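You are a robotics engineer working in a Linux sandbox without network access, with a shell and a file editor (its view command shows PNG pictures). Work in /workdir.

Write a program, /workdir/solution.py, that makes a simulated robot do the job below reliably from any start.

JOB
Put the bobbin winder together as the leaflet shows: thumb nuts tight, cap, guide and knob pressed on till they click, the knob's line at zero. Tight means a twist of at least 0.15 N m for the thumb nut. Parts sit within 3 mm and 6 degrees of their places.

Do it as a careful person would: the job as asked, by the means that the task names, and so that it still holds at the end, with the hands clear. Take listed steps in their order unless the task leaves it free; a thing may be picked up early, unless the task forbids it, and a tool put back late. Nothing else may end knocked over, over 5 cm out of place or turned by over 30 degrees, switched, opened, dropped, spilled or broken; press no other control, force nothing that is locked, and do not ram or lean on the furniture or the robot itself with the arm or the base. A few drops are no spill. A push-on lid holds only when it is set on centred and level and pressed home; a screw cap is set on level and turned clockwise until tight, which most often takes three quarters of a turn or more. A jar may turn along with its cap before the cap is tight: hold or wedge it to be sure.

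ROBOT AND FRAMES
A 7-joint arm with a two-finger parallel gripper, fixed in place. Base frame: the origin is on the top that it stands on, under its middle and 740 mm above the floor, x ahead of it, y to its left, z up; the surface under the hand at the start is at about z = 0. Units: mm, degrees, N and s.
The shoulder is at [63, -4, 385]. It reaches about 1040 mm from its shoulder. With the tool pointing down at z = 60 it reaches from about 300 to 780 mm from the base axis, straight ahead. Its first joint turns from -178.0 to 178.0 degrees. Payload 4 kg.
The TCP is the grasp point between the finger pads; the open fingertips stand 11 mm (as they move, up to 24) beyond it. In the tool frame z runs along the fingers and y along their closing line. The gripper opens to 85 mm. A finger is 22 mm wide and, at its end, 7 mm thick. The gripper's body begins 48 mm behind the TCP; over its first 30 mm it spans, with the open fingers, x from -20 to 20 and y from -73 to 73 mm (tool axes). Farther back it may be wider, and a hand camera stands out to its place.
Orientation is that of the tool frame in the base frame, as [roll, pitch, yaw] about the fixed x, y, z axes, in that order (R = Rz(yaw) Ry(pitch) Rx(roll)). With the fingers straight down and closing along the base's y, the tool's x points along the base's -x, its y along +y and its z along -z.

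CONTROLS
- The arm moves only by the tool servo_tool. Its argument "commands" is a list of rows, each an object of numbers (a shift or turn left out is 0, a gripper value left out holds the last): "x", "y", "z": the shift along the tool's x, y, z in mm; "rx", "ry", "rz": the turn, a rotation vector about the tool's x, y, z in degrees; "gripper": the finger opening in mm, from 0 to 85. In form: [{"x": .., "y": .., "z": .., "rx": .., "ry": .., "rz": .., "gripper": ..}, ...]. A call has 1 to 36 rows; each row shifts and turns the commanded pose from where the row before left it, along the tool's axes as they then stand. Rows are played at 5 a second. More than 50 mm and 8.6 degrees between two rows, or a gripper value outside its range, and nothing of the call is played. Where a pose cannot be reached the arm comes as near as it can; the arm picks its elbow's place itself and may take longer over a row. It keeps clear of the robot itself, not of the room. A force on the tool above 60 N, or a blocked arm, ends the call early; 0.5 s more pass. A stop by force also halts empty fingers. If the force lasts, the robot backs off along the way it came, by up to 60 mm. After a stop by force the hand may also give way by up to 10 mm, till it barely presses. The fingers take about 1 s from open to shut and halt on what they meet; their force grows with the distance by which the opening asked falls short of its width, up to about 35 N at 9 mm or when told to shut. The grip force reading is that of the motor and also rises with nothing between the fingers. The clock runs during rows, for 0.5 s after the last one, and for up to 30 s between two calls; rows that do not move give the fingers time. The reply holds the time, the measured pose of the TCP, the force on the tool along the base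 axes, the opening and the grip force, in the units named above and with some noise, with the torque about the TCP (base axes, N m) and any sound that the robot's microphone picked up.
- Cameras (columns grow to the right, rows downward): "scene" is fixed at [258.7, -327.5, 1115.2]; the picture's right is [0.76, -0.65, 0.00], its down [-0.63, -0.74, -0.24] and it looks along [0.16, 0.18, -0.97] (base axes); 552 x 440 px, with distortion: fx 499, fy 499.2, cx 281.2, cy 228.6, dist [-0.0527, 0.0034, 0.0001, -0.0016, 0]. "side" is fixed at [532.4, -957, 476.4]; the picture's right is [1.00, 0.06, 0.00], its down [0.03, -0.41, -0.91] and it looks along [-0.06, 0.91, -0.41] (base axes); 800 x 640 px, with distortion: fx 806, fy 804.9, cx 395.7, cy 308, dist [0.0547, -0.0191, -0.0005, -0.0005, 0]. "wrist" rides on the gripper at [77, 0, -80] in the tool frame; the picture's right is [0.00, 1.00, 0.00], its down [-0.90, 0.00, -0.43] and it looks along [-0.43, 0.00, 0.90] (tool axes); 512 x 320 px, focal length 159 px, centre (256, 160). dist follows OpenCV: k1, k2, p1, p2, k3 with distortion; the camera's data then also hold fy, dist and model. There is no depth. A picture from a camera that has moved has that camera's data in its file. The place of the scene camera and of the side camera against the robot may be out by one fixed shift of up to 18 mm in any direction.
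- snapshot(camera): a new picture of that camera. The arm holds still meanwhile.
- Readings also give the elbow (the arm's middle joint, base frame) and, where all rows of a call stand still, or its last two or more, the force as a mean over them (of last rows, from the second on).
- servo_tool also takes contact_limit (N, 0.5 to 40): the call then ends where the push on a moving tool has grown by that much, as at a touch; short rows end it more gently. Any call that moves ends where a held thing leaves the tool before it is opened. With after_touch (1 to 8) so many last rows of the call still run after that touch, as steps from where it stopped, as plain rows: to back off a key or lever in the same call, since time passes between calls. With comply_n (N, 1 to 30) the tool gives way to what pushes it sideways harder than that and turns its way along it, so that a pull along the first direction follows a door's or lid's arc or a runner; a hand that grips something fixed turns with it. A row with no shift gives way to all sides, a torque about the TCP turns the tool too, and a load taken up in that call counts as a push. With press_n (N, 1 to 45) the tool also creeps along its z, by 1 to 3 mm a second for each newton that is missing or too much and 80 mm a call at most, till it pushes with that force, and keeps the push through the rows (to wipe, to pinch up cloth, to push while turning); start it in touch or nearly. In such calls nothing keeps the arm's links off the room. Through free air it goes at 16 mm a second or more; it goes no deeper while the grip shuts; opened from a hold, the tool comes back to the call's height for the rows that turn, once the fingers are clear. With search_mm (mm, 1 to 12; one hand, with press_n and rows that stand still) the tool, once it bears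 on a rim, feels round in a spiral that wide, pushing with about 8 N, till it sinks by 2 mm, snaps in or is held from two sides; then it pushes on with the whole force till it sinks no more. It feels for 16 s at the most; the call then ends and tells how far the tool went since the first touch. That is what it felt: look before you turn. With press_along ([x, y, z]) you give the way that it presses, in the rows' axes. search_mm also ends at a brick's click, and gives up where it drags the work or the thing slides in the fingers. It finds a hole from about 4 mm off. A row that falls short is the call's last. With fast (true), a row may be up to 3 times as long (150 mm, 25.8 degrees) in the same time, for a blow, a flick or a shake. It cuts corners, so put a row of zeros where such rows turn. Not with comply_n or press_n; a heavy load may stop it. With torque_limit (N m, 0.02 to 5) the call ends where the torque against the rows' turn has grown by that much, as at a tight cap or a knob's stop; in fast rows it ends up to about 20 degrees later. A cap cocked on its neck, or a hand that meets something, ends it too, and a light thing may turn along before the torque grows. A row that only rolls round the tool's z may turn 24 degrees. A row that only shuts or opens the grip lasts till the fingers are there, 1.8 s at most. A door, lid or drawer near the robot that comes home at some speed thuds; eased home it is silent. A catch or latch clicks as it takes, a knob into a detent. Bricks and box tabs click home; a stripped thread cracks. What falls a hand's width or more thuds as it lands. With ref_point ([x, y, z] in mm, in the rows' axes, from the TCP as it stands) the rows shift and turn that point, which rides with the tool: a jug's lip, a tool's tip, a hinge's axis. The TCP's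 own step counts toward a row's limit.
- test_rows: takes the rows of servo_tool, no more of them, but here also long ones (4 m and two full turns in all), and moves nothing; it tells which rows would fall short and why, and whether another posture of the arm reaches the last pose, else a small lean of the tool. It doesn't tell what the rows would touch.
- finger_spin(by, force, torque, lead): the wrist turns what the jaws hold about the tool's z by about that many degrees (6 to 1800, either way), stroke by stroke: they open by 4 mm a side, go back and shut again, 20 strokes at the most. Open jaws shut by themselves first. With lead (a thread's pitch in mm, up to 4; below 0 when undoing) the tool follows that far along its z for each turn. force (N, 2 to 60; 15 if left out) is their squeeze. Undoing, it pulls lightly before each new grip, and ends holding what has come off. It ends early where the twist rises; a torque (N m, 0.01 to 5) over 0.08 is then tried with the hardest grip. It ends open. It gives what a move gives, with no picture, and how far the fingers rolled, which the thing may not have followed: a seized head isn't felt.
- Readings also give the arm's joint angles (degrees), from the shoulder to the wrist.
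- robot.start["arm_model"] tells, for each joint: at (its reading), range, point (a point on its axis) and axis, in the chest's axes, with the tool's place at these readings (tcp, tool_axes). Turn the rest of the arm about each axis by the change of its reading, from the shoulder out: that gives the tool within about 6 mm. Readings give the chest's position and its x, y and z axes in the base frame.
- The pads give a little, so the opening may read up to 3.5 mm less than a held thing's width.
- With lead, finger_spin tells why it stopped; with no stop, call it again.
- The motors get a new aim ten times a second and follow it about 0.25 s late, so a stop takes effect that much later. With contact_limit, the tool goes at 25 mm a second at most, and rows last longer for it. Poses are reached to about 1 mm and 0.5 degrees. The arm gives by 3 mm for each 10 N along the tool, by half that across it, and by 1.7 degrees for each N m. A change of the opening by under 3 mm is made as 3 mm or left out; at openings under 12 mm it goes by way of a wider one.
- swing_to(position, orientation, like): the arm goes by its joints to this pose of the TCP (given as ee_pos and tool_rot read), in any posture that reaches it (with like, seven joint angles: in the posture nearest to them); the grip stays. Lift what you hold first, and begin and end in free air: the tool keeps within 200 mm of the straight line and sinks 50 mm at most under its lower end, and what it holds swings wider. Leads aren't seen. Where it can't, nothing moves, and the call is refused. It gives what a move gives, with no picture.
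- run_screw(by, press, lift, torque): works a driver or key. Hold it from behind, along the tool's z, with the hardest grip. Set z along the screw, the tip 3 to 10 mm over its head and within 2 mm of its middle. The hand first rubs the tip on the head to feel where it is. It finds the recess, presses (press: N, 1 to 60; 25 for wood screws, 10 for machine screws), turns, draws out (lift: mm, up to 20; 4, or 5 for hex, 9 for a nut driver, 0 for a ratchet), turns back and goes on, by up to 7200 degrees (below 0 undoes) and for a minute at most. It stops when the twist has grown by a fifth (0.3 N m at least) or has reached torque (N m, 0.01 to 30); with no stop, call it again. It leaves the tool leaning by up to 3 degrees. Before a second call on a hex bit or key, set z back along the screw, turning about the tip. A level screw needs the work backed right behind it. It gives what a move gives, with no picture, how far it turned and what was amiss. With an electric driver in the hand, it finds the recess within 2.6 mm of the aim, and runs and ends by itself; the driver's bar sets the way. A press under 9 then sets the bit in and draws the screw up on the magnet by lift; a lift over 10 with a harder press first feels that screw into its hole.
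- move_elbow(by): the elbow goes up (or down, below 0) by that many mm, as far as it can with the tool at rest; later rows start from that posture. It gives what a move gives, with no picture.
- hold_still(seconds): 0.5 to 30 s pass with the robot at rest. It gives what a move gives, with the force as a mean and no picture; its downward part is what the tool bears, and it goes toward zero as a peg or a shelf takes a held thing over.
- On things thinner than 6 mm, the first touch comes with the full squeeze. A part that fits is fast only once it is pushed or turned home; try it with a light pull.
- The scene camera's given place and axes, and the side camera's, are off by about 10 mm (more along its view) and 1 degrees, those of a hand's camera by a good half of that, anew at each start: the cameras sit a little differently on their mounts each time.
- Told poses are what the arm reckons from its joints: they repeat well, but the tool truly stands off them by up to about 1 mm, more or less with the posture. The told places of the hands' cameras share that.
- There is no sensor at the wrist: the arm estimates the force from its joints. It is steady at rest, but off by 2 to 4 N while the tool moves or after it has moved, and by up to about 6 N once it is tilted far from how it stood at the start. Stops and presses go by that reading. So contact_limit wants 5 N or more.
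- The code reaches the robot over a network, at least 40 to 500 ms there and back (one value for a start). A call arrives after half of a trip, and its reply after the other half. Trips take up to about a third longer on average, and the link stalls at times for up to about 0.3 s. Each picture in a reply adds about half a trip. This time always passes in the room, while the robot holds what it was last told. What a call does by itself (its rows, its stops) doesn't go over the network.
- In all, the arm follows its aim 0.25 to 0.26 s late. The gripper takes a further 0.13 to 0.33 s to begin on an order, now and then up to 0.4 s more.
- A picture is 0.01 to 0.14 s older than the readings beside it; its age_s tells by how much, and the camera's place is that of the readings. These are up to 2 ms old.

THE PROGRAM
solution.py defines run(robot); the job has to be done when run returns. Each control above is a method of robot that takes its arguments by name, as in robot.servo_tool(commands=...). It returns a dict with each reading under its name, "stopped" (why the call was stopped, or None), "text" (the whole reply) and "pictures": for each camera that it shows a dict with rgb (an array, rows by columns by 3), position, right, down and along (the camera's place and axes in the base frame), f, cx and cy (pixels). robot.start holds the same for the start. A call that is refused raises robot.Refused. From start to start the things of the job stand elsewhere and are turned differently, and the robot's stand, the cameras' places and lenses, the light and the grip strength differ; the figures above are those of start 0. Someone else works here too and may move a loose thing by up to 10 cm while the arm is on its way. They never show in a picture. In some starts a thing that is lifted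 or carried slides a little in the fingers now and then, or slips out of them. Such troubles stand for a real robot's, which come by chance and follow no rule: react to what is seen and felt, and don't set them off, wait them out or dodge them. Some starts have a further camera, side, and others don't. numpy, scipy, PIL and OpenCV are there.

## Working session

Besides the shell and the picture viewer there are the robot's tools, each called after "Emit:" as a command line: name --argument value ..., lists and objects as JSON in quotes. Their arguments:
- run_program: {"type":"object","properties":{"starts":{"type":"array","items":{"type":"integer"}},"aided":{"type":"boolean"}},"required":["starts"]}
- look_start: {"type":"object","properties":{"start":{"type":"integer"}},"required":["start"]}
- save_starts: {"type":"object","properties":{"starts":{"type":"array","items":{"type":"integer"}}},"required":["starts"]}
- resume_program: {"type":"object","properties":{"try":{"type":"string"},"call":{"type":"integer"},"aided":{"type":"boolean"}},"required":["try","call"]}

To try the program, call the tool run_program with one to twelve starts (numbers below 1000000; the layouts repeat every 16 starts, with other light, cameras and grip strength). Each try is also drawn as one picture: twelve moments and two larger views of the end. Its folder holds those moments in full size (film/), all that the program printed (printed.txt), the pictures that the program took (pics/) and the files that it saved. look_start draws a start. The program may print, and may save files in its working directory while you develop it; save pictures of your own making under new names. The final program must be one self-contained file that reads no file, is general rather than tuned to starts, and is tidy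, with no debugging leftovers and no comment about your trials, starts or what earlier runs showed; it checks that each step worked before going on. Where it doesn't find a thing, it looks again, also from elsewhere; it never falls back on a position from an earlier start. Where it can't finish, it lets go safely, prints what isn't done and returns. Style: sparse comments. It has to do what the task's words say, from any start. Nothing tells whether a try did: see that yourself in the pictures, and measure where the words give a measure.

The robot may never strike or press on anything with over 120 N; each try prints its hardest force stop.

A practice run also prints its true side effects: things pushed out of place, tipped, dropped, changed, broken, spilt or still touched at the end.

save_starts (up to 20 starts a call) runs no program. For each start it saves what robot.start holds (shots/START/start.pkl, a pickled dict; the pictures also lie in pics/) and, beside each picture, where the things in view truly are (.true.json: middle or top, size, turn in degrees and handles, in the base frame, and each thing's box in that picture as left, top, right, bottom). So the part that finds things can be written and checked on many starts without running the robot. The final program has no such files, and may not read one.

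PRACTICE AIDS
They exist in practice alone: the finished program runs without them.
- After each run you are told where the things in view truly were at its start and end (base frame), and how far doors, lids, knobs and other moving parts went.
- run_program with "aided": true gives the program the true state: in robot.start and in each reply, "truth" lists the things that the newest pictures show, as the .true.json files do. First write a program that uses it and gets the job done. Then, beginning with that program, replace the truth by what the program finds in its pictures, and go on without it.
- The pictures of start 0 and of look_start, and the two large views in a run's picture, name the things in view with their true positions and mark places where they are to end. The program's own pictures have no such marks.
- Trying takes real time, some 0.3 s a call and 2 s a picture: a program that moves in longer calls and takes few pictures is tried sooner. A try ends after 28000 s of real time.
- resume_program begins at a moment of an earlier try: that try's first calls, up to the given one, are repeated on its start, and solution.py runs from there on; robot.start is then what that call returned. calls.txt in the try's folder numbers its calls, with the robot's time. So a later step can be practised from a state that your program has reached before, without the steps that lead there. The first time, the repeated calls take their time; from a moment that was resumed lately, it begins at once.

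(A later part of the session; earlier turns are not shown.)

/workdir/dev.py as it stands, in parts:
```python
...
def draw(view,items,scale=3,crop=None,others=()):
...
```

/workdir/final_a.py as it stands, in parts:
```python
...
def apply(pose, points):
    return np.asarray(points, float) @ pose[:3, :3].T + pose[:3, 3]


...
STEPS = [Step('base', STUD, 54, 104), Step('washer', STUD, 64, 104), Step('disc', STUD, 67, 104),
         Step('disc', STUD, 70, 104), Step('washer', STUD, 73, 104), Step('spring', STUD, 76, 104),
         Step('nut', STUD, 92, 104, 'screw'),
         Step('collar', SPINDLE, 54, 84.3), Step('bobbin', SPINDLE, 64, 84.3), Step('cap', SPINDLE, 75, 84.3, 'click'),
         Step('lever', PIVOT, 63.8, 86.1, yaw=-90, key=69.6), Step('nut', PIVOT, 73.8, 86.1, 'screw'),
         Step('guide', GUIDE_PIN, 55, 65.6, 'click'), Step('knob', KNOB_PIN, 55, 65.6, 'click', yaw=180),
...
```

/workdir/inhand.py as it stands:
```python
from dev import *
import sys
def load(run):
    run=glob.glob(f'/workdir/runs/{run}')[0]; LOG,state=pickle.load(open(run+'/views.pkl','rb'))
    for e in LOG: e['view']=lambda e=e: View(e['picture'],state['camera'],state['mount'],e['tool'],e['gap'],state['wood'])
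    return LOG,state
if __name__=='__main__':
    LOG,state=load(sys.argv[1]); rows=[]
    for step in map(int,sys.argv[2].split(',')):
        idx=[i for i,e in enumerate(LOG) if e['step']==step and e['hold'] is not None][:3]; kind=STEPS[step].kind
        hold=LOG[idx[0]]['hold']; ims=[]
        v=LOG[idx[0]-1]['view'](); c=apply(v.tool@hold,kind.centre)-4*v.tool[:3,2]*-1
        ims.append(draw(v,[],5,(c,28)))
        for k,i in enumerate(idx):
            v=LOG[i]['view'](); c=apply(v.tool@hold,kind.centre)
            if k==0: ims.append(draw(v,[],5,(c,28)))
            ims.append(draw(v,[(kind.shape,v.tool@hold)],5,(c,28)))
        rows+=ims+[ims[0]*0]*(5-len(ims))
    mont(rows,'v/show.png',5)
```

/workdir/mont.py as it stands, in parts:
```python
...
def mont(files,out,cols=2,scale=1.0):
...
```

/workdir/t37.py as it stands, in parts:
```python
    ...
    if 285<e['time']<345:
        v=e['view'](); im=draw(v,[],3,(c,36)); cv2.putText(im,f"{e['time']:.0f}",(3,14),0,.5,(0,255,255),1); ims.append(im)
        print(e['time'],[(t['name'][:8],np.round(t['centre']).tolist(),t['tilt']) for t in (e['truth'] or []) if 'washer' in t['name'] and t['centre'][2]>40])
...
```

Emit:
run_program --starts '[189,230,231,232,233,234,235,236,237,238,239,240]'

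```text
start 189: the program ran to its end; ended at 1631 s after 831 calls; force stops 0; side effects: none; picture: runs/053_start189/film.png
truly, at the start (base frame, mm): winder housing middle [177.0, -438.0, 58.0], turned 8.0 degrees; tension base middle [561.0, -40.0, 5.0], turned -108.0 degrees; felt washer middle [375.0, 34.0, 26.0], turned -88.0 degrees; tension disc middle [373.0, 94.0, 26.0], turned -88.0 degrees; tension disc middle [377.0, -25.0, 26.0], turned -88.0 degrees; felt washer middle [379.0, -85.0, 26.0], turned -88.0 degrees; tension spring middle [79.0, -317.0, 8.0], turned -160.0 degrees; stop lever middle [222.0, -560.0, 5.0], turned -165.0 degrees; drive collar middle [321.0, -255.0, 5.0], turned -82.0 degrees; empty bobbin middle [145.0, -580.0, 6.0], turned -130.0 degrees; felt pad middle [248.0, -245.0, 5.0], turned 125.0 degrees; cone holder middle [266.0, 207.0, 21.0], turned 56.0 degrees; quilting thread cone middle [456.0, 163.0, 50.0], turned -176.0 degrees; square mast middle [371.0, 144.0, 89.0], turned -88.0 degrees; eyelet bar middle [431.0, -526.0, 14.0], turned 94.0 degrees; thumb nut middle [403.0, -185.0, 7.0], turned 34.0 degrees
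truly, at the end (base frame, mm): winder housing middle [177.0, -438.0, 58.0], turned 8.0 degrees; tension base middle [191.0, -473.0, 59.0], turned 96.0 degrees; felt washer middle [190.0, -473.0, 74.0], turned -172.0 degrees; tension disc middle [190.0, -473.0, 71.0], turned -127.0 degrees; tension disc middle [190.0, -472.0, 68.0], turned -172.0 degrees; felt washer middle [190.0, -472.0, 65.0], turned -144.0 degrees; tension spring middle [190.0, -472.0, 84.0], turned 116.0 degrees; stop lever middle [274.0, -408.0, 69.0], turned -82.0 degrees; drive collar middle [276.0, -461.0, 59.0], turned -105.0 degrees; empty bobbin middle [276.0, -462.0, 70.0], turned -168.0 degrees; felt pad middle [81.0, -419.0, 59.0], turned 74.0 degrees; cone holder middle [81.0, -419.0, 84.0], turned 49.0 degrees; quilting thread cone middle [82.0, -420.0, 113.0], turned 114.0 degrees; square mast middle [146.0, -410.0, 129.0], turned 8.0 degrees; eyelet bar middle [146.0, -411.0, 198.0], turned -172.0 degrees; thumb nut middle [271.0, -388.0, 81.0], turned -23.0 degrees
left 0 cpu 84

start 230: the program ran to its end; ended at 1799 s after 890 calls; force stops 0; side effects: none; picture: runs/053_start230/film.png
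truly, at the start (base frame, mm): winder housing middle [613.0, -88.0, 58.0], turned 127.0 degrees; tension base middle [324.0, 316.0, 5.0], turned -138.0 degrees; felt washer middle [286.0, 258.0, 26.0], turned -45.0 degrees; tension disc middle [244.0, 301.0, 26.0], turned -45.0 degrees; tension disc middle [329.0, 216.0, 26.0], turned -45.0 degrees; felt washer middle [371.0, 173.0, 26.0], turned -45.0 degrees; tension spring middle [137.0, 257.0, 8.0], turned -86.0 degrees; stop lever middle [422.0, -332.0, 5.0], turned -80.0 degrees; drive collar middle [536.0, 91.0, 5.0], turned -37.0 degrees; empty bobbin middle [440.0, -270.0, 6.0], turned -113.0 degrees; felt pad middle [372.0, 67.0, 5.0], turned -143.0 degrees; cone holder middle [203.0, 5.0, 21.0], turned -163.0 degrees; quilting thread cone middle [63.0, 284.0, 50.0], turned 76.0 degrees; square mast middle [209.0, 336.0, 89.0], turned -45.0 degrees; eyelet bar middle [699.0, -437.0, 14.0], turned -121.0 degrees; thumb nut middle [290.0, 22.0, 7.0], turned 59.0 degrees
truly, at the end (base frame, mm): winder housing middle [613.0, -88.0, 58.0], turned 127.0 degrees; tension base middle [638.0, -60.0, 59.0], turned -86.0 degrees; felt washer middle [637.0, -60.0, 74.0], turned -118.0 degrees; tension disc middle [637.0, -60.0, 71.0], turned -53.0 degrees; tension disc middle [637.0, -60.0, 68.0], turned -107.0 degrees; felt washer middle [637.0, -59.0, 65.0], turned -82.0 degrees; tension spring middle [637.0, -60.0, 84.0], turned 107.0 degrees; stop lever middle [540.0, -17.0, 69.0], turned 36.0 degrees; drive collar middle [587.0, 10.0, 59.0], turned 60.0 degrees; empty bobbin middle [588.0, 11.0, 70.0], turned 29.0 degrees; felt pad middle [642.0, -180.0, 59.0], turned 119.0 degrees; cone holder middle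 [642.0, -180.0, 84.0], turned -126.0 degrees; quilting thread cone middle [642.0, -180.0, 113.0], turned 173.0 degrees; square mast middle [603.0, -128.0, 129.0], turned -53.0 degrees; eyelet bar middle [603.0, -128.0, 198.0], turned 127.0 degrees; thumb nut middle [637.0, -60.0, 99.0], turned 13.0 degrees
left 0 cpu 69

start 231: the program ran to its end; ended at 1872 s after 876 calls; force stops 0; side effects: none; picture: runs/053_start231/film.png
truly, at the start (base frame, mm): winder housing middle [444.0, 320.0, 58.0], turned -92.0 degrees; tension base middle [558.0, 326.0, 5.0], turned -63.0 degrees; felt washer middle [764.0, 121.0, 26.0], turned -177.0 degrees; tension disc middle [823.0, 124.0, 26.0], turned -177.0 degrees; tension disc middle [704.0, 117.0, 26.0], turned -177.0 degrees; felt washer middle [644.0, 114.0, 26.0], turned -177.0 degrees; tension spring middle [687.0, 26.0, 8.0], turned -47.0 degrees; stop lever middle [2.0, 260.0, 5.0], turned 180.0 degrees; drive collar middle [322.0, 245.0, 5.0], turned 95.0 degrees; empty bobbin middle [283.0, 379.0, 6.0], turned -76.0 degrees; felt pad middle [506.0, 76.0, 5.0], turned -88.0 degrees; cone holder middle [820.0, 328.0, 21.0], turned -102.0 degrees; quilting thread cone middle [607.0, 226.0, 50.0], turned 15.0 degrees; square mast middle [873.0, 127.0, 89.0], turned -177.0 degrees; eyelet bar middle [233.0, 145.0, 14.0], turned -135.0 degrees; thumb nut middle [679.0, 265.0, 7.0], turned 179.0 degrees
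truly, at the end (base frame, mm): winder housing middle [444.0, 320.0, 58.0], turned -92.0 degrees; tension base middle [407.0, 314.0, 59.0], turned 174.0 degrees; felt washer middle [407.0, 313.0, 74.0], turned 101.0 degrees; tension disc middle [407.0, 313.0, 71.0], turned 72.0 degrees; tension disc middle [407.0, 313.0, 68.0], turned -18.0 degrees; felt washer middle [407.0, 313.0, 65.0], turned 132.0 degrees; tension spring middle [408.0, 314.0, 84.0], turned -140.0 degrees; stop lever middle [456.0, 220.0, 69.0], turned 178.0 degrees; drive collar middle [402.0, 227.0, 59.0], turned 106.0 degrees; empty bobbin middle [402.0, 228.0, 70.0], turned -93.0 degrees; felt pad middle [479.0, 410.0, 59.0], turned 133.0 degrees; cone holder middle [480.0, 411.0, 84.0], turned 30.0 degrees; quilting thread cone middle [479.0, 411.0, 113.0], turned 72.0 degrees; square mast middle [476.0, 346.0, 129.0], turned -93.0 degrees; eyelet bar middle [476.0, 346.0, 198.0], turned -92.0 degrees; thumb nut middle [407.0, 313.0, 99.0], turned 77.0 degrees
left 0 cpu 63

start 232: the program ran to its end; ended at 1702 s after 831 calls; force stops 0; side effects: none; picture: runs/053_start232/film.png
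truly, at the start (base frame, mm): winder housing middle [496.0, -124.0, 58.0], turned 46.0 degrees; tension base middle [255.0, -204.0, 5.0], turned 118.0 degrees; felt washer middle [286.0, 187.0, 26.0], turned -45.0 degrees; tension disc middle [244.0, 230.0, 26.0], turned -45.0 degrees; tension disc middle [329.0, 145.0, 26.0], turned -45.0 degrees; felt washer middle [371.0, 103.0, 26.0], turned -45.0 degrees; tension spring middle [438.0, 3.0, 8.0], turned -111.0 degrees; stop lever middle [391.0, -30.0, 5.0], turned 126.0 degrees; drive collar middle [592.0, -351.0, 5.0], turned -157.0 degrees; empty bobbin middle [319.0, -345.0, 6.0], turned -88.0 degrees; felt pad middle [191.0, -61.0, 5.0], turned 83.0 degrees; cone holder middle [506.0, 38.0, 21.0], turned -74.0 degrees; quilting thread cone middle [329.0, 405.0, 50.0], turned -79.0 degrees; square mast middle [209.0, 265.0, 89.0], turned -45.0 degrees; eyelet bar middle [808.0, -201.0, 14.0], turned 161.0 degrees; thumb nut middle [202.0, 105.0, 7.0], turned 137.0 degrees
truly, at the end (base frame, mm): winder housing middle [496.0, -124.0, 58.0], turned 46.0 degrees; tension base middle [527.0, -143.0, 59.0], turned 150.0 degrees; felt washer middle [527.0, -144.0, 74.0], turned -105.0 degrees; tension disc middle [527.0, -144.0, 71.0], turned -61.0 degrees; tension disc middle [527.0, -143.0, 68.0], turned -91.0 degrees; felt washer middle [527.0, -143.0, 65.0], turned -49.0 degrees; stop lever middle [554.0, -41.0, 69.0], turned -44.0 degrees; drive collar middle [589.0, -84.0, 59.0], turned 10.0 degrees; empty bobbin middle [589.0, -83.0, 70.0], turned -178.0 degrees; felt pad middle [408.0, -167.0, 59.0], turned 85.0 degrees; cone holder middle [409.0, -168.0, 84.0], turned 31.0 degrees; quilting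 thread cone middle [409.0, -168.0, 113.0], turned -49.0 degrees; square mast middle [454.0, -121.0, 129.0], turned -135.0 degrees; eyelet bar middle [454.0, -121.0, 198.0], turned -135.0 degrees; thumb nut middle [540.0, -28.0, 81.0], turned -53.0 degrees; thumb nut middle [527.0, -144.0, 99.0], turned -156.0 degrees
left 0 cpu 64

start 233: the program ran to its end; ended at 1870 s after 823 calls; force stops 0; side effects: none; picture: runs/053_start233/film.png
truly, at the start (base frame, mm): winder housing middle [414.0, -39.0, 58.0], turned -45.0 degrees; tension base middle [513.0, 45.0, 5.0], turned 130.0 degrees; felt washer middle [289.0, 266.0, 26.0], turned -46.0 degrees; tension disc middle [248.0, 309.0, 26.0], turned -46.0 degrees; tension disc middle [331.0, 223.0, 26.0], turned -46.0 degrees; felt washer middle [373.0, 180.0, 26.0], turned -46.0 degrees; tension spring middle [224.0, -107.0, 8.0], turned 36.0 degrees; stop lever middle [308.0, -172.0, 5.0], turned 160.0 degrees; drive collar middle [603.0, -51.0, 5.0], turned 133.0 degrees; empty bobbin middle [499.0, -198.0, 6.0], turned -128.0 degrees; felt pad middle [397.0, 302.0, 5.0], turned 148.0 degrees; cone holder middle [286.0, 114.0, 21.0], turned -157.0 degrees; quilting thread cone middle [173.0, 255.0, 50.0], turned -21.0 degrees; square mast middle [213.0, 345.0, 89.0], turned -46.0 degrees; eyelet bar middle [769.0, -310.0, 14.0], turned 66.0 degrees; thumb nut middle [201.0, -47.0, 7.0], turned -170.0 degrees
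truly, at the end (base frame, mm): winder housing middle [414.0, -39.0, 58.0], turned -45.0 degrees; tension base middle [394.0, -70.0, 59.0], turned 115.0 degrees; felt washer middle [394.0, -70.0, 74.0], turned -105.0 degrees; tension disc middle [394.0, -70.0, 71.0], turned -59.0 degrees; tension disc middle [394.0, -69.0, 68.0], turned -106.0 degrees; felt washer middle [394.0, -70.0, 65.0], turned -100.0 degrees; tension spring middle [394.0, -69.0, 84.0], turned 52.0 degrees; stop lever middle [496.0, -98.0, 69.0], turned -139.0 degrees; drive collar middle [453.0, -132.0, 59.0], turned 119.0 degrees; empty bobbin middle [454.0, -132.0, 70.0], turned 113.0 degrees; felt pad middle [371.0, 49.0, 59.0], turned 105.0 degrees; cone holder middle [371.0, 49.0, 84.0], turned 173.0 degrees; quilting thread cone middle [372.0, 49.0, 113.0], turned 24.0 degrees; square mast middle [417.0, 3.0, 129.0], turned -45.0 degrees; eyelet bar middle [417.0, 3.0, 198.0], turned 135.0 degrees; thumb nut middle [510.0, -84.0, 81.0], turned -22.0 degrees
left 0 cpu 71

start 234: the program ran to its end; ended at 2104 s after 1034 calls; force stops 0; side effects: none; picture: runs/053_start234/film.png
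truly, at the start (base frame, mm): winder housing middle [268.0, -164.0, 58.0], turned -92.0 degrees; tension base middle [131.0, -251.0, 5.0], turned -113.0 degrees; felt washer middle [430.0, 202.0, 26.0], turned -84.0 degrees; tension disc middle [424.0, 262.0, 26.0], turned -84.0 degrees; tension disc middle [435.0, 143.0, 26.0], turned -84.0 degrees; felt washer middle [441.0, 83.0, 26.0], turned -84.0 degrees; tension spring middle [132.0, -58.0, 8.0], turned -53.0 degrees; stop lever middle [87.0, -174.0, 5.0], turned 76.0 degrees; drive collar middle [425.0, -30.0, 5.0], turned -62.0 degrees; empty bobbin middle [273.0, -399.0, 6.0], turned -135.0 degrees; felt pad middle [225.0, 64.0, 5.0], turned 148.0 degrees; cone holder middle [351.0, 18.0, 21.0], turned -178.0 degrees; quilting thread cone middle [222.0, 242.0, 50.0], turned -74.0 degrees; square mast middle [419.0, 312.0, 89.0], turned -84.0 degrees; eyelet bar middle [404.0, -200.0, 14.0], turned -80.0 degrees; thumb nut middle [348.0, 254.0, 7.0], turned 94.0 degrees
truly, at the end (base frame, mm): winder housing middle [268.0, -164.0, 58.0], turned -92.0 degrees; tension base middle [232.0, -171.0, 59.0], turned -56.0 degrees; felt washer middle [231.0, -171.0, 74.0], turned -151.0 degrees; tension disc middle [232.0, -171.0, 71.0], turned -94.0 degrees; tension disc middle [232.0, -171.0, 68.0], turned -154.0 degrees; felt washer middle [232.0, -171.0, 65.0], turned -115.0 degrees; tension spring middle [231.0, -170.0, 84.0], turned -43.0 degrees; stop lever middle [280.0, -264.0, 69.0], turned 178.0 degrees; drive collar middle [226.0, -257.0, 59.0], turned -95.0 degrees; empty bobbin middle [225.0, -256.0, 70.0], turned -137.0 degrees; felt pad middle [304.0, -73.0, 59.0], turned 116.0 degrees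; cone holder middle [304.0, -74.0, 84.0], turned 165.0 degrees; quilting thread cone middle [304.0, -73.0, 113.0], turned -152.0 degrees; square mast middle [301.0, -138.0, 129.0], turned -91.0 degrees; eyelet bar middle [301.0, -138.0, 198.0], turned -93.0 degrees; thumb nut middle [231.0, -170.0, 99.0], turned 166.0 degrees
left 0 cpu 319

start 235: the program ran to its end; ended at 1557 s after 790 calls; force stops 0; side effects: none; picture: runs/053_start235/film.png
truly, at the start (base frame, mm): winder housing middle [451.0, 55.0, 58.0], turned -59.0 degrees; tension base middle [268.0, 140.0, 5.0], turned 76.0 degrees; felt washer middle [232.0, 299.0, 26.0], turned -48.0 degrees; tension disc middle [192.0, 344.0, 26.0], turned -48.0 degrees; tension disc middle [272.0, 254.0, 26.0], turned -48.0 degrees; felt washer middle [312.0, 210.0, 26.0], turned -48.0 degrees; tension spring middle [10.0, 436.0, 8.0], turned 128.0 degrees; stop lever middle [336.0, -148.0, 5.0], turned -175.0 degrees; drive collar middle [571.0, -245.0, 5.0], turned 3.0 degrees; empty bobbin middle [413.0, -206.0, 6.0], turned 35.0 degrees; felt pad middle [166.0, -85.0, 5.0], turned 150.0 degrees; cone holder middle [297.0, 344.0, 21.0], turned -139.0 degrees; quilting thread cone middle [7.0, 269.0, 50.0], turned -23.0 degrees; square mast middle [159.0, 381.0, 89.0], turned -48.0 degrees; eyelet bar middle [710.0, -42.0, 14.0], turned -12.0 degrees; thumb nut middle [158.0, 222.0, 7.0], turned -20.0 degrees
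truly, at the end (base frame, mm): winder housing middle [451.0, 55.0, 58.0], turned -59.0 degrees; tension base middle [425.0, 29.0, 59.0], turned 46.0 degrees; felt washer middle [425.0, 30.0, 74.0], turned -104.0 degrees; tension disc middle [425.0, 30.0, 71.0], turned -44.0 degrees; tension disc middle [424.0, 30.0, 68.0], turned -103.0 degrees; felt washer middle [424.0, 29.0, 65.0], turned -113.0 degrees; tension spring middle [424.0, 30.0, 84.0], turned 114.0 degrees; stop lever middle [516.0, -22.0, 69.0], turned -149.0 degrees; drive collar middle [468.0, -45.0, 59.0], turned 35.0 degrees; empty bobbin middle [468.0, -45.0, 70.0], turned 67.0 degrees; felt pad middle [431.0, 150.0, 59.0], turned -164.0 degrees; cone holder middle [430.0, 150.0, 84.0], turned -168.0 degrees; quilting thread cone middle [429.0, 150.0, 113.0], turned -52.0 degrees; square mast middle [464.0, 95.0, 129.0], turned -59.0 degrees; eyelet bar middle [464.0, 95.0, 198.0], turned 121.0 degrees; thumb nut middle [533.0, -12.0, 81.0], turned -101.0 degrees
left 0 cpu 56

start 236: the program ran to its end; ended at 2966 s after 1401 calls; force stops 0; side effects: none; picture: runs/053_start236/film.png
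truly, at the start (base frame, mm): winder housing middle [438.0, -64.0, 58.0], turned 71.0 degrees; tension base middle [446.0, 364.0, 5.0], turned -159.0 degrees; felt washer middle [251.0, 294.0, 26.0], turned -45.0 degrees; tension disc middle [208.0, 336.0, 26.0], turned -45.0 degrees; tension disc middle [293.0, 251.0, 26.0], turned -45.0 degrees; felt washer middle [336.0, 209.0, 26.0], turned -45.0 degrees; tension spring middle [188.0, 195.0, 8.0], turned -97.0 degrees; stop lever middle [626.0, -135.0, 5.0], turned -99.0 degrees; drive collar middle [585.0, -382.0, 5.0], turned 91.0 degrees; empty bobbin middle [324.0, -259.0, 6.0], turned 9.0 degrees; felt pad middle [240.0, 54.0, 5.0], turned -41.0 degrees; cone holder middle [83.0, 379.0, 21.0], turned 146.0 degrees; quilting thread cone middle [278.0, 478.0, 50.0], turned -75.0 degrees; square mast middle [173.0, 371.0, 89.0], turned -45.0 degrees; eyelet bar middle [724.0, -211.0, 14.0], turned -9.0 degrees; thumb nut middle [130.0, 297.0, 7.0], turned 25.0 degrees
truly, at the end (base frame, mm): winder housing middle [437.0, -64.0, 58.0], turned 71.0 degrees; tension base middle [475.0, -68.0, 59.0], turned 152.0 degrees; felt washer middle [474.0, -68.0, 74.0], turned -111.0 degrees; tension disc middle [475.0, -69.0, 71.0], turned -50.0 degrees; tension disc middle [474.0, -68.0, 68.0], turned -94.0 degrees; felt washer middle [474.0, -69.0, 65.0], turned -80.0 degrees; tension spring middle [474.0, -69.0, 84.0], turned -162.0 degrees; stop lever middle [455.0, 35.0, 69.0], turned -20.0 degrees; drive collar middle [504.0, 12.0, 59.0], turned -157.0 degrees; empty bobbin middle [504.0, 12.0, 70.0], turned 49.0 degrees; felt pad middle [377.0, -140.0, 59.0], turned -54.0 degrees; cone holder middle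 [377.0, -140.0, 84.0], turned 157.0 degrees; quilting thread cone middle [377.0, -140.0, 113.0], turned -167.0 degrees; square mast middle [427.0, -90.0, 79.0], turned 69.0 degrees; eyelet bar middle [724.0, -211.0, 14.0], turned -9.0 degrees; thumb nut middle [474.0, -68.0, 99.0], turned 28.0 degrees
END mast it was not found
left 0 cpu 521

start 237: the program ran to its end; ended at 2221 s after 1142 calls; force stops 0; side effects: none; picture: runs/053_start237/film.png
truly, at the start (base frame, mm): winder housing middle [177.0, -438.0, 58.0], turned 8.0 degrees; tension base middle [561.0, -40.0, 5.0], turned -108.0 degrees; felt washer middle [375.0, 34.0, 26.0], turned -88.0 degrees; tension disc middle [373.0, 94.0, 26.0], turned -88.0 degrees; tension disc middle [377.0, -25.0, 26.0], turned -88.0 degrees; felt washer middle [379.0, -85.0, 26.0], turned -88.0 degrees; tension spring middle [79.0, -317.0, 8.0], turned -160.0 degrees; stop lever middle [222.0, -560.0, 5.0], turned -165.0 degrees; drive collar middle [321.0, -255.0, 5.0], turned -82.0 degrees; empty bobbin middle [145.0, -580.0, 6.0], turned -130.0 degrees; felt pad middle [248.0, -245.0, 5.0], turned 125.0 degrees; cone holder middle [266.0, 207.0, 21.0], turned 56.0 degrees; quilting thread cone middle [456.0, 163.0, 50.0], turned -176.0 degrees; square mast middle [371.0, 144.0, 89.0], turned -88.0 degrees; eyelet bar middle [431.0, -526.0, 14.0], turned 94.0 degrees; thumb nut middle [403.0, -185.0, 7.0], turned 34.0 degrees
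truly, at the end (base frame, mm): winder housing middle [187.0, -435.0, 58.0], turned 5.0 degrees; tension base middle [198.0, -470.0, 59.0], turned 77.0 degrees; felt washer middle [199.0, -470.0, 74.0], turned -175.0 degrees; tension disc middle [199.0, -471.0, 71.0], turned -131.0 degrees; tension disc middle [198.0, -471.0, 68.0], turned -175.0 degrees; felt washer middle [199.0, -470.0, 65.0], turned -161.0 degrees; tension spring middle [199.0, -471.0, 84.0], turned 114.0 degrees; stop lever middle [286.0, -411.0, 69.0], turned -85.0 degrees; drive collar middle [285.0, -465.0, 59.0], turned -108.0 degrees; empty bobbin middle [284.0, -464.0, 70.0], turned -50.0 degrees; felt pad middle [93.0, -411.0, 59.0], turned 68.0 degrees; cone holder middle [93.0, -412.0, 84.0], turned 60.0 degrees; quilting thread cone middle [94.0, -412.0, 113.0], turned 129.0 degrees; square mast middle [158.0, -406.0, 129.0], turned -175.0 degrees; eyelet bar middle [158.0, -406.0, 198.0], turned -175.0 degrees; thumb nut middle [284.0, -391.0, 81.0], turned -25.0 degrees
END guide it was not found
left 0 cpu 117

start 238: the program ran to its end; ended at 1603 s after 779 calls; force stops 0; side effects: none; picture: runs/053_start238/film.png
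truly, at the start (base frame, mm): winder housing middle [520.0, -115.0, 58.0], turned 125.0 degrees; tension base middle [186.0, 164.0, 5.0], turned 138.0 degrees; felt washer middle [322.0, 223.0, 26.0], turned -45.0 degrees; tension disc middle [279.0, 265.0, 26.0], turned -45.0 degrees; tension disc middle [364.0, 180.0, 26.0], turned -45.0 degrees; felt washer middle [407.0, 138.0, 26.0], turned -45.0 degrees; tension spring middle [205.0, 238.0, 8.0], turned 69.0 degrees; stop lever middle [351.0, -212.0, 5.0], turned 81.0 degrees; drive collar middle [336.0, -126.0, 5.0], turned -148.0 degrees; empty bobbin middle [458.0, -304.0, 6.0], turned -90.0 degrees; felt pad middle [377.0, 304.0, 5.0], turned -84.0 degrees; cone holder middle [344.0, 1.0, 21.0], turned -177.0 degrees; quilting thread cone middle [464.0, 357.0, 50.0], turned -113.0 degrees; square mast middle [244.0, 301.0, 89.0], turned -45.0 degrees; eyelet bar middle [768.0, -256.0, 14.0], turned -40.0 degrees; thumb nut middle [224.0, 3.0, 7.0], turned 52.0 degrees
truly, at the end (base frame, mm): winder housing middle [520.0, -115.0, 58.0], turned 125.0 degrees; tension base middle [545.0, -88.0, 59.0], turned -52.0 degrees; felt washer middle [544.0, -87.0, 74.0], turned -100.0 degrees; tension disc middle [545.0, -88.0, 71.0], turned -55.0 degrees; tension disc middle [545.0, -88.0, 68.0], turned -84.0 degrees; felt washer middle [544.0, -88.0, 65.0], turned -70.0 degrees; tension spring middle [544.0, -88.0, 84.0], turned -76.0 degrees; stop lever middle [450.0, -41.0, 69.0], turned 35.0 degrees; drive collar middle [497.0, -16.0, 59.0], turned -112.0 degrees; empty bobbin middle [497.0, -16.0, 70.0], turned 170.0 degrees; felt pad middle [547.0, -209.0, 59.0], turned -116.0 degrees; cone holder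 middle [547.0, -209.0, 84.0], turned 173.0 degrees; quilting thread cone middle [547.0, -209.0, 113.0], turned -152.0 degrees; square mast middle [509.0, -156.0, 129.0], turned 35.0 degrees; eyelet bar middle [509.0, -155.0, 198.0], turned -55.0 degrees; thumb nut middle [433.0, -53.0, 81.0], turned 6.0 degrees
left 0 cpu 58

start 239: the program ran to its end; ended at 2109 s after 942 calls; force stops 0; side effects: none; picture: runs/053_start239/film.png
truly, at the start (base frame, mm): winder housing middle [156.0, -243.0, 58.0], turned -178.0 degrees; tension base middle [340.0, -305.0, 5.0], turned 85.0 degrees; felt washer middle [368.0, 62.0, 26.0], turned -89.0 degrees; tension disc middle [367.0, 122.0, 26.0], turned -89.0 degrees; tension disc middle [369.0, 2.0, 26.0], turned -89.0 degrees; felt washer middle [370.0, -58.0, 26.0], turned -89.0 degrees; tension spring middle [466.0, -38.0, 8.0], turned 87.0 degrees; stop lever middle [382.0, -455.0, 5.0], turned 59.0 degrees; drive collar middle [216.0, -409.0, 5.0], turned 28.0 degrees; empty bobbin middle [40.0, -479.0, 6.0], turned 52.0 degrees; felt pad middle [360.0, -200.0, 5.0], turned 115.0 degrees; cone holder middle [219.0, -103.0, 21.0], turned -27.0 degrees; quilting thread cone middle [277.0, 130.0, 50.0], turned -93.0 degrees; square mast middle [367.0, 172.0, 89.0], turned -89.0 degrees; eyelet bar middle [401.0, -663.0, 14.0], turned -18.0 degrees; thumb nut middle [285.0, -48.0, 7.0], turned 88.0 degrees
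truly, at the end (base frame, mm): winder housing middle [156.0, -243.0, 58.0], turned -178.0 degrees; tension base middle [147.0, -209.0, 59.0], turned 58.0 degrees; felt washer middle [147.0, -208.0, 74.0], turned -178.0 degrees; tension disc middle [147.0, -209.0, 71.0], turned -118.0 degrees; tension disc middle [147.0, -209.0, 68.0], turned -168.0 degrees; felt washer middle [147.0, -209.0, 65.0], turned -153.0 degrees; tension spring middle [147.0, -208.0, 84.0], turned -2.0 degrees; stop lever middle [57.0, -263.0, 69.0], turned 92.0 degrees; drive collar middle [60.0, -210.0, 59.0], turned 16.0 degrees; empty bobbin middle [61.0, -210.0, 70.0], turned 42.0 degrees; felt pad middle [249.0, -271.0, 59.0], turned 63.0 degrees; cone holder middle [249.0, -272.0, 84.0], turned -71.0 degrees; quilting thread cone middle [249.0, -272.0, 113.0], turned -106.0 degrees; square mast middle [184.0, -274.0, 129.0], turned -87.0 degrees; eyelet bar middle [184.0, -274.0, 198.0], turned 3.0 degrees; thumb nut middle [147.0, -208.0, 99.0], turned -6.0 degrees
left 0 cpu 68

start 240: the program ran to its end; ended at 1605 s after 786 calls; force stops 0; side effects: none; picture: runs/053_start240/film.png
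truly, at the start (base frame, mm): winder housing middle [469.0, -42.0, 58.0], turned -60.0 degrees; tension base middle [259.0, 50.0, 5.0], turned 10.0 degrees; felt washer middle [308.0, 298.0, 26.0], turned -48.0 degrees; tension disc middle [268.0, 343.0, 26.0], turned -48.0 degrees; tension disc middle [348.0, 254.0, 26.0], turned -48.0 degrees; felt washer middle [388.0, 210.0, 26.0], turned -48.0 degrees; tension spring middle [93.0, 229.0, 8.0], turned -38.0 degrees; stop lever middle [390.0, -186.0, 5.0], turned 74.0 degrees; drive collar middle [645.0, -422.0, 5.0], turned 98.0 degrees; empty bobbin middle [566.0, -261.0, 6.0], turned -62.0 degrees; felt pad middle [216.0, -55.0, 5.0], turned -105.0 degrees; cone holder middle [227.0, 459.0, 21.0], turned -94.0 degrees; quilting thread cone middle [195.0, 274.0, 50.0], turned 43.0 degrees; square mast middle [234.0, 380.0, 89.0], turned -48.0 degrees; eyelet bar middle [643.0, -13.0, 14.0], turned -55.0 degrees; thumb nut middle [237.0, 193.0, 7.0], turned 100.0 degrees
truly, at the end (base frame, mm): winder housing middle [469.0, -42.0, 58.0], turned -60.0 degrees; tension base middle [443.0, -67.0, 59.0], turned -34.0 degrees; felt washer middle [442.0, -68.0, 74.0], turned -120.0 degrees; tension disc middle [442.0, -67.0, 71.0], turned -60.0 degrees; tension disc middle [442.0, -67.0, 68.0], turned -106.0 degrees; felt washer middle [442.0, -68.0, 65.0], turned -90.0 degrees; tension spring middle [443.0, -67.0, 84.0], turned -144.0 degrees; stop lever middle [533.0, -121.0, 69.0], turned -150.0 degrees; drive collar middle [484.0, -142.0, 59.0], turned -6.0 degrees; empty bobbin middle [483.0, -142.0, 70.0], turned 163.0 degrees; felt pad middle [451.0, 53.0, 59.0], turned -75.0 degrees; cone holder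 middle [451.0, 53.0, 84.0], turned 12.0 degrees; quilting thread cone middle [450.0, 53.0, 113.0], turned 14.0 degrees; square mast middle [483.0, -3.0, 129.0], turned -150.0 degrees; eyelet bar middle [484.0, -3.0, 198.0], turned 120.0 degrees; thumb nut middle [442.0, -67.0, 99.0], turned 15.0 degrees
left 0 cpu 56
```

```bash
cd /workdir; grep -v "track\|tick" runs/053_start236/log.txt | cut -c1-200 | awk '/^mast/{p=1} p' | head -70; echo ------; grep -v "track\|tick" runs/053_start237/log.txt | cut -c1-200 | awk '/^guide/{p=1} /^knob/{p=0} p' | head -70; grep -c . runs/053_start234/log.txt; grep "TROUBLE\|leaning\|hint\|drag" runs/053_start234/log.txt
```

```text
mast t 1594.1 rack [173. 371.  88.] lean 0.0 tilt 0.0 cost 0.0 
   review {'mast': 0.27} [173.9 369.8  88.3]
   gone bobbin [256. 467.  13.]
   near 0.76 [0.  0.2 0.2] 13.5 
   rack [0.57 0.58 0.28 0.23 0.28]
   measure 0.93 [-0.2  0.1 -0.1  0. ] | 0.93 [-0.   0.1 -0.3 -0. ]  
   TROUBLE 1622.0 the part slipped out of the fingers
   new mast 0.73 [441. 295.   6.] 90.0
   settled 0.66 (array([440., 295.,   6.]), np.float64(90.0))  3
mast t 1650.1 nothing [440. 295.   6.] lean 90.0 tilt 45.0 cost 0.4 
   review {'mast': 0.92} [440.  295.2   5.4]
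   near 0.8 [ 0.2  0.2 -0.8] 4.5 
   measure 0.79 [ 0.  -0.3  0.   0. ] | 0.84 [-5.  0.  5.  0.]  
   refused [  73.    9.   -4.  134. -107.  -44.   55.] [ 43.  13.  -2. 114. -72.   4.  35.] 2
   measure 0.44 [0.7 0.4 0.3 0.2] | 0.65 [ -8.4   0.2  -8.4 -14.1]  
   measure 0.44 [-0.8  0.3 -0.3 -0.2] | 0.67 [ -8.4   0.3  -8.4 -14.4]  
   enter 0.0  -6.1 off [-0.1  0.1] F [2.4, 1.0, -5.6]
   measure 0.42 [ 0.1  0.4  0.  -0. ] | 0.63 [ -8.9   0.1  -8.  -12.2]  
   down 36.9 want 53.8 [ -0.1   5.6 -17.1] 0.42
   on pin 0.4 [ 0.2  0.  -0.2] | 0.44 [0.1 3.2 1.8] 16.0 False 
   on pin 0.29 [-0.2  0.7 -0.3] | 0.33 [ 0.5  0.3 13.5] 14.0 False 
   new mast 0.33 [363. -66.  75.] 0.0
   leaning 0.34 84
   settled 0.11 (array([354., -65.,  75.]), np.float64(0.0))  3
   TROUBLE 1881.3 it is not where it was seen
   new mast 0.32 [324.  60.   6.] 90.0
   leaning 0.1 49
   settled 0.06 (array([318.,  46.,   6.]), np.float64(90.0))  3
   TROUBLE 1973.7 it is not where it was seen
   new mast 0.31 [359. -64.  75.] 0.0
   leaning 0.12 86
   settled 0.09 (array([350., -76.,  75.]), np.float64(0.0))  3
   TROUBLE 2237.5 it is not where it was seen
   on pin 0.12 [-0.4 -0.4  0.4] | 0.28 [ 0.1  0.5 24.4] 10.0 False 
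   hint mast 0.42 [489. -94.  60.]
   leaning 0.37 41
   settled 0.42 (array([ 493., -104.,   60.]), np.float64(90.0))  3
   hint mast 0.42 [ 476. -130.   60.]
   leaning 0.35 33
   settled 0.39 (array([ 482., -132.,   59.]), np.float64(90.0))  3
   review {'mast': 0.03} [174.9 370.   88.4]
   on pin 0.35 [-0.6  0.9  0.3] | 0.36 [-0.4  1.1  8.6] 8.0 False 
   hint mast 0.48 [509. -38.  59.]
   leaning 0.38 56
   settled 0.2 (array([497., -47., 129.]), np.float64(0.0))  3
   hint mast 0.44 [500. -64.  60.]
   leaning 0.31 14
   settled 0.28 (array([496., -78., 129.]), np.float64(0.0))  3
   review {'mast': 0.03} [173.1 367.2  88.2]
END it was not found
------
guide t 1195.9 nothing [ 192. -765.    7.] lean 90.0 tilt 55.0 cost 0.5 
   review {'spring': 0.28, 'collar': 0.42, 'bobbin': 0.22, 'guide': 0.53, 'knob': 0.35} [ 193.6 -764.6    7.4]
   near 0.42 [1.  0.3 0. ] 7.4 
   measure 0.42 [ 0.  0.  0. -0.] | 0.57 [-0.7 -0.1  0.5 12.7]  
   measure 0.52 [0.6 0.2 0.4 0. ] | 0.7 [-0.7  0.1 -1.1 20.2]  
   measure 0.42 [0.5 0.1 0.4 0. ] | 0.42 [0.3 0.2 0.5 0. ]  
   enter 0.0 BLOCKED 0.4 off [0.2 0.1] F [-0.6, 2.4, 3.1]
   felt -3.6 off [4.  2.3] None ['chest position: [0.1, 0.1, 384.8]', 'chest axes: [[1.0, 0.0, 0.0001], [0.0, 1.0, -0.0001], [-0.0001, 0.0001, 1.0]]']
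   measure 0.26 [ 0.3 -0.1  0.2  0. ] | 0.73 [-3.   0.1 -4.3 23.4] SLID 
   enter 0.0 BLOCKED 3.5 off [-0.5  0.4] F [0.2, 1.3, 3.2]
   felt -2.9 off [-9.   2.5] None ['chest position: [0.1, 0.1, 384.8]', 'chest axes: [[1.0, 0.0, 0.0001], [0.0, 1.0, -0.0001], [-0.0001, 0.0001, 1.0]]']
   measure 0.46 [-0.1  0.1 -0.1  0. ] | 0.49 [-2.6  0.1 -1.6 -0. ]  
   enter -0.0 BLOCKED 3.6 off [-0.   0.1] F [-1.9, 2.7, 0.6]
   felt -2.2 off [-5.6  3.3] stopped in row 5: it sank and bears again, or is held from two sides; the commanded pose is now the measured one ['chest axes: [[1.0, 0.0, 0.0], [0.0, 1.0, 0.0], [0.0, 0.0
   measure 0.55 [-0.2 -0.1 -0.2 -0. ] | 0.47 [-2.8  0.1 -1.7 -0. ]  
   enter 0.0 BLOCKED 3.9 off [0.3 0.3] F [-0.1, 0.0, 1.4]
   felt -4.2 off [-8.7  1.9] None ['chest position: [0.1, 0.1, 384.8]', 'chest axes: [[1.0, 0.0, 0.0001], [0.0, 1.0, -0.0001], [-0.0001, 0.0001, 1.0]]']
   press 20 False 60.4
   press 30 False 59.9
   press 40 False 59.7
   TROUBLE 1325.1 the housing is not where it was
   on pin 0.26 [0.  0.1 0.2] | 0.33 [-0.4 -0.2  2. ] 10.0 False 
   leaning 0.24 150
   settled 0.12 (array([452., 206.,   7.]), np.float64(90.0))  2
   TROUBLE 1376.8 it is not where it was seen
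   new guide 0.54 [ 134. -264.    7.] 0.0
   leaning 0.03 45
   settled 0.02 (array([ 131., -239.,    7.]), np.float64(90.0))  3
   TROUBLE 1468.9 it is not where it was seen
   new holder 0.35 [ 176. -600.   12.] 94.0
   gone holder [ 176. -600.   12.]
   gone knob [441. 204.   8.]
   new guide 0.3 [ 339. -490.    7.] 90.0
   new guide 0.35 [ 332. -399.    7.] 90.0
   leaning 0.07 91
   settled 0.07 (array([ 325., -413.,    7.]), np.float64(90.0))  3
   gone guide [ 339. -490.    7.]
   TROUBLE 1641.8 it is not where it was seen
   new guide 0.51 [ 287. -316.    7.] 90.0
   leaning 0.04 131
   settled 0.04 (array([ 285., -333.,    7.]), np.float64(0.0))  3
   TROUBLE 1681.8 it is not where it was seen
   new guide 0.57 [ 139. -293.    7.] 90.0
   leaning 0.03 105
   settled 0.02 (array([ 131., -288.,    7.]), np.float64(90.0))  3
   TROUBLE 1736.3 it is not where it was seen
   new guide 0.56 [ 319. -484.    7.] 90.0
   leaning 0.14 68
   settled 0.07 (array([ 322., -485.,    7.]), np.float64(0.0))  3
   TROUBLE 1825.8 it is not where it was seen
END it was not found
349
   TROUBLE 520.1 the part has moved
   TROUBLE 1580.4 the part slipped out of the fingers
   hint mast 0.37 [ 209. -112.   60.]
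   leaning 0.31 55
   hint mast 0.34 [ 206. -209.   60.]
   leaning 0.29 64
   leaning 0.64 82
```

View /workdir/runs/053_start236/film.png

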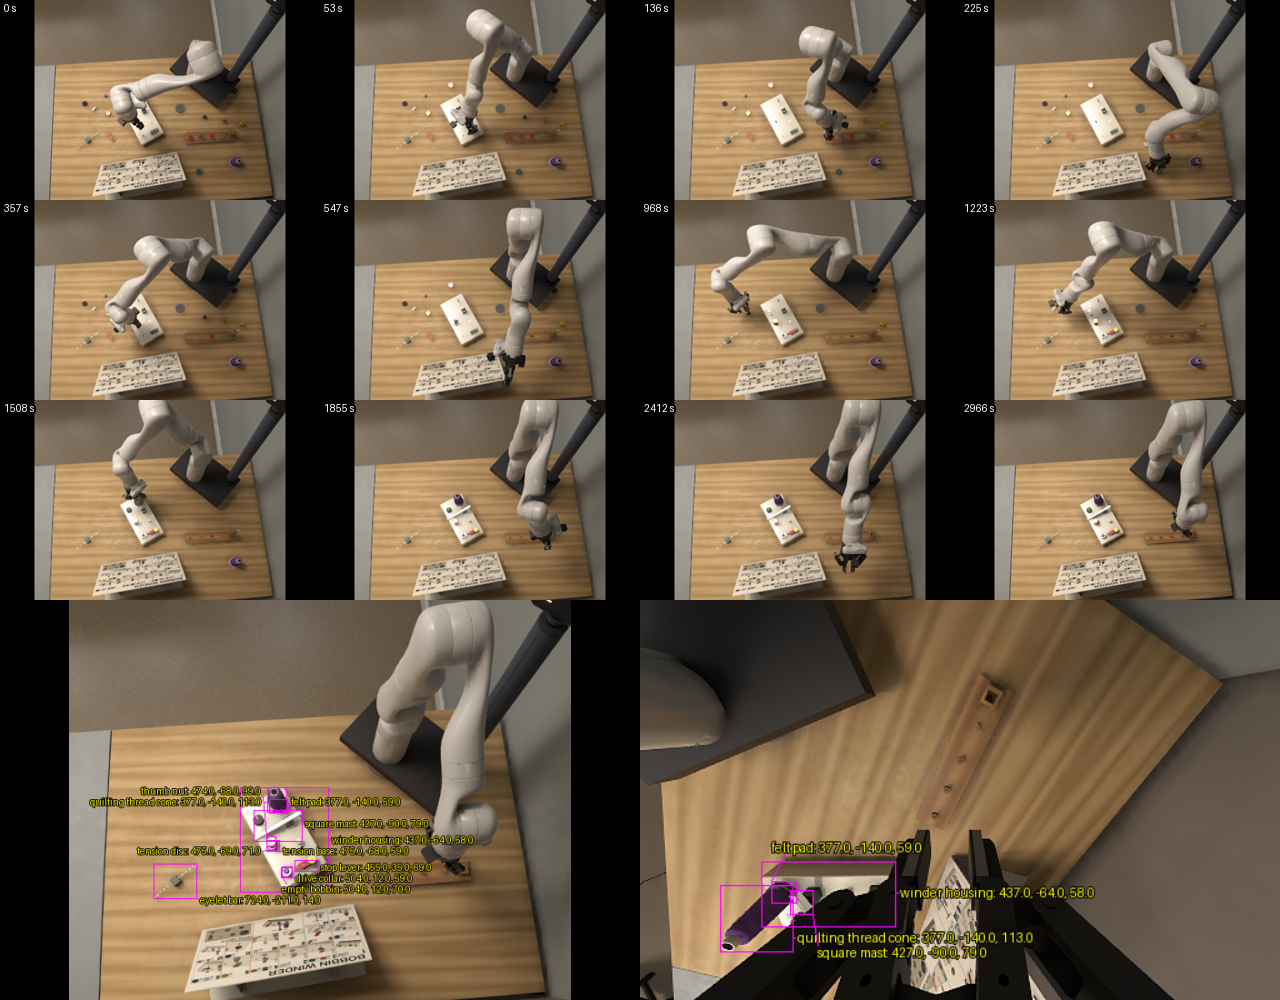

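```bash
cd /workdir; cat > t63.py <<'E'
from inhand import *
run,step,t0,t1,half,sc=sys.argv[1],int(sys.argv[2]),float(sys.argv[3]),float(sys.argv[4]),int(sys.argv[5]),int(sys.argv[6])
LOG,state=load(run); kind=STEPS[step].kind; ims=[]
for e in LOG:
    if t0<e['time']<t1 and e['hold'] is not None:
        v=e['view'](); c=apply(v.tool@e['taken'],kind.centre)
        a=draw(v,[],sc,(c,half)); b=draw(v,[(kind.shape,v.tool@e['taken'])],sc,(c,half)); cv2.putText(a,f"{e['time']:.0f}",(3,14),0,.5,(0,0,255),1); ims+=[a,b]
mont(ims[:int(sys.argv[8]) if len(sys.argv)>8 else 99],sys.argv[7],4)
E
OMP_NUM_THREADS=1 python t63.py 053_start236 17 1650 1720 80 2 v/a.png; OMP_NUM_THREADS=1 python t63.py 053_start237 12 1195 1330 32 5 v/b.png 12; awk '$1>1650 && $1<1705' runs/053_start236/trace.txt | cut -c1-210
```

```text
1650.1 hold_still 0 {'seconds': 0.5} [413.1, 233.9, 127.3] F [1.6, -1.2, 0.1] M [-0.01, 0.11, 0.27] gap 60.1 0.0 None [] 
1654.1 servo_tool 1 {} [413.1, 233.9, 127.3] F [1.6, -1.2, 0.0] M [0.01, 0.1, 0.27] gap 26.7 0.1 None [] 
1657.6 swing_to 0 {} [375.0, 296.2, 108.1] F [-0.2, -1.7, 0.5] M [0.19, 0.1, 0.07] gap 26.7 0.1 None [] [38, 45, -14, 137, -30, -35, -77]
1661.0 swing_to 0 {} [348.9, 343.4, 176.1] F [-0.9, -3.4, 3.8] M [0.24, 0.23, 0.49] gap 26.7 0.1 None [] [77, 46, 1, 142, -51, -56, -25]
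1662.6 swing_to 0 {} [332.4, 277.3, 79.0] F [-0.1, -3.8, 4.5] M [0.41, 0.31, 0.67] gap 26.7 0.2 None [] [77, 61, 1, 142, -50, -56, -26]
1663.8 hold_still 0 {'seconds': 0.5} [332.5, 277.7, 79.3] F [-0.2, -3.8, 4.6] M [0.39, 0.31, 0.65] gap 26.7 0.1 None [] 
1667.8 servo_tool 16 {'contact_limit': 8} [382.5, 285.6, 29.0] F [-0.6, -3.3, 2.8] M [0.31, 0.18, 0.48] gap 26.7 0.0 None [] 
1669.0 hold_still 0 {'seconds': 0.5} [382.6, 285.8, 29.0] F [-0.6, -3.4, 2.8] M [0.31, 0.19, 0.52] gap 26.7 0.1 None [] 
1670.7 servo_tool 4 {'contact_limit': 8} [385.8, 285.8, 25.4] F [-0.2, -4.0, 3.0] M [0.51, 0.13, 0.66] gap 26.7 0.1 None [] 
1671.9 servo_tool 1 {} [385.7, 285.9, 25.3] F [-0.2, -4.0, 2.9] M [0.5, 0.09, 0.66] gap 12.1 26.3 None [] 
1672.9 servo_tool 2 {'contact_limit': 15} [385.7, 286.5, 30.5] F [-0.3, -2.5, 1.7] M [0.28, 0.12, 0.5] gap 12.1 27.2 None [] 
1674.8 servo_tool 6 {} [333.0, 277.5, 84.0] F [0.5, -2.8, 2.9] M [0.29, 0.28, 0.54] gap 12.1 26.6 None [] 
1675.9 hold_still 0 {'seconds': 0.5} [333.3, 277.6, 83.6] F [0.2, -3.3, 2.7] M [0.34, 0.24, 0.56] gap 12.1 26.4 None [] 
1683.7 swing_to 0 {} [337.5, 282.4, 333.1] F [-0.5, -2.3, 1.5] M [0.29, 0.02, 0.37] gap 12.1 26.8 None [] [73, 9, -4, 134, -107, -44, 55]
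1685.8 swing_to 0 {} [398.1, 394.5, 369.5] F [0.3, -2.7, 2.2] M [0.04, 0.11, 0.39] gap 12.1 26.8 None [] [58, 11, -3, 124, -89, -20, 44]
1687.8 swing_to 0 {} [447.7, 431.5, 405.2] F [-16.0, -12.5, 2.1] M [-0.1, 0.55, 0.47] gap 12.4 26.8 None [] [43, 13, -3, 115, -71, 4, 34]
1691.3 swing_to 0 {} [534.0, 278.2, 417.4] F [2.0, -2.1, 0.5] M [0.19, 0.26, 0.3] gap 12.1 27.3 None [] [13, 18, -2, 94, -38, 51, 16]
1694.5 swing_to 0 {} [443.5, -93.5, 436.2] F [1.0, 1.1, -3.5] M [0.05, 0.09, -0.04] gap 12.1 27.2 None [] [-15, 23, 1, 74, -3, 98, -3]
1696.7 swing_to 0 {} [417.2, -85.5, 232.2] F [0.7, -0.4, -6.0] M [0.31, 0.5, 0.01] gap 12.1 26.8 None [] [-16, 53, 0, 74, -2, 98, -3]
1697.8 hold_still 0 {'seconds': 0.5} [417.4, -85.5, 232.5] F [0.7, -0.5, -6.0] M [0.33, 0.52, 0.0] gap 12.1 26.9 None [] 
1699.5 servo_tool 4 {'contact_limit': 8} [416.8, -87.0, 217.3] F [1.5, 0.2, -5.5] M [0.16, 0.51, -0.04] gap 12.1 27.0 None [] 
1700.7 hold_still 0 {'seconds': 0.5} [417.0, -86.8, 217.6] F [1.7, 0.2, -5.2] M [0.16, 0.5, -0.04] gap 12.1 26.8 None [] 
1702.4 servo_tool 4 {'contact_limit': 8} [417.7, -86.3, 210.2] F [1.6, 0.6, -5.6] M [0.17, 0.61, 0.1] gap 12.1 26.1 None [] 
1704.5 servo_tool 7 {'contact_limit': 6} [417.4, -86.4, 201.0] F [2.4, 1.0, -5.6] M [-0.02, 0.81, 0.15] gap 12.1 26.6 None [] 
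```

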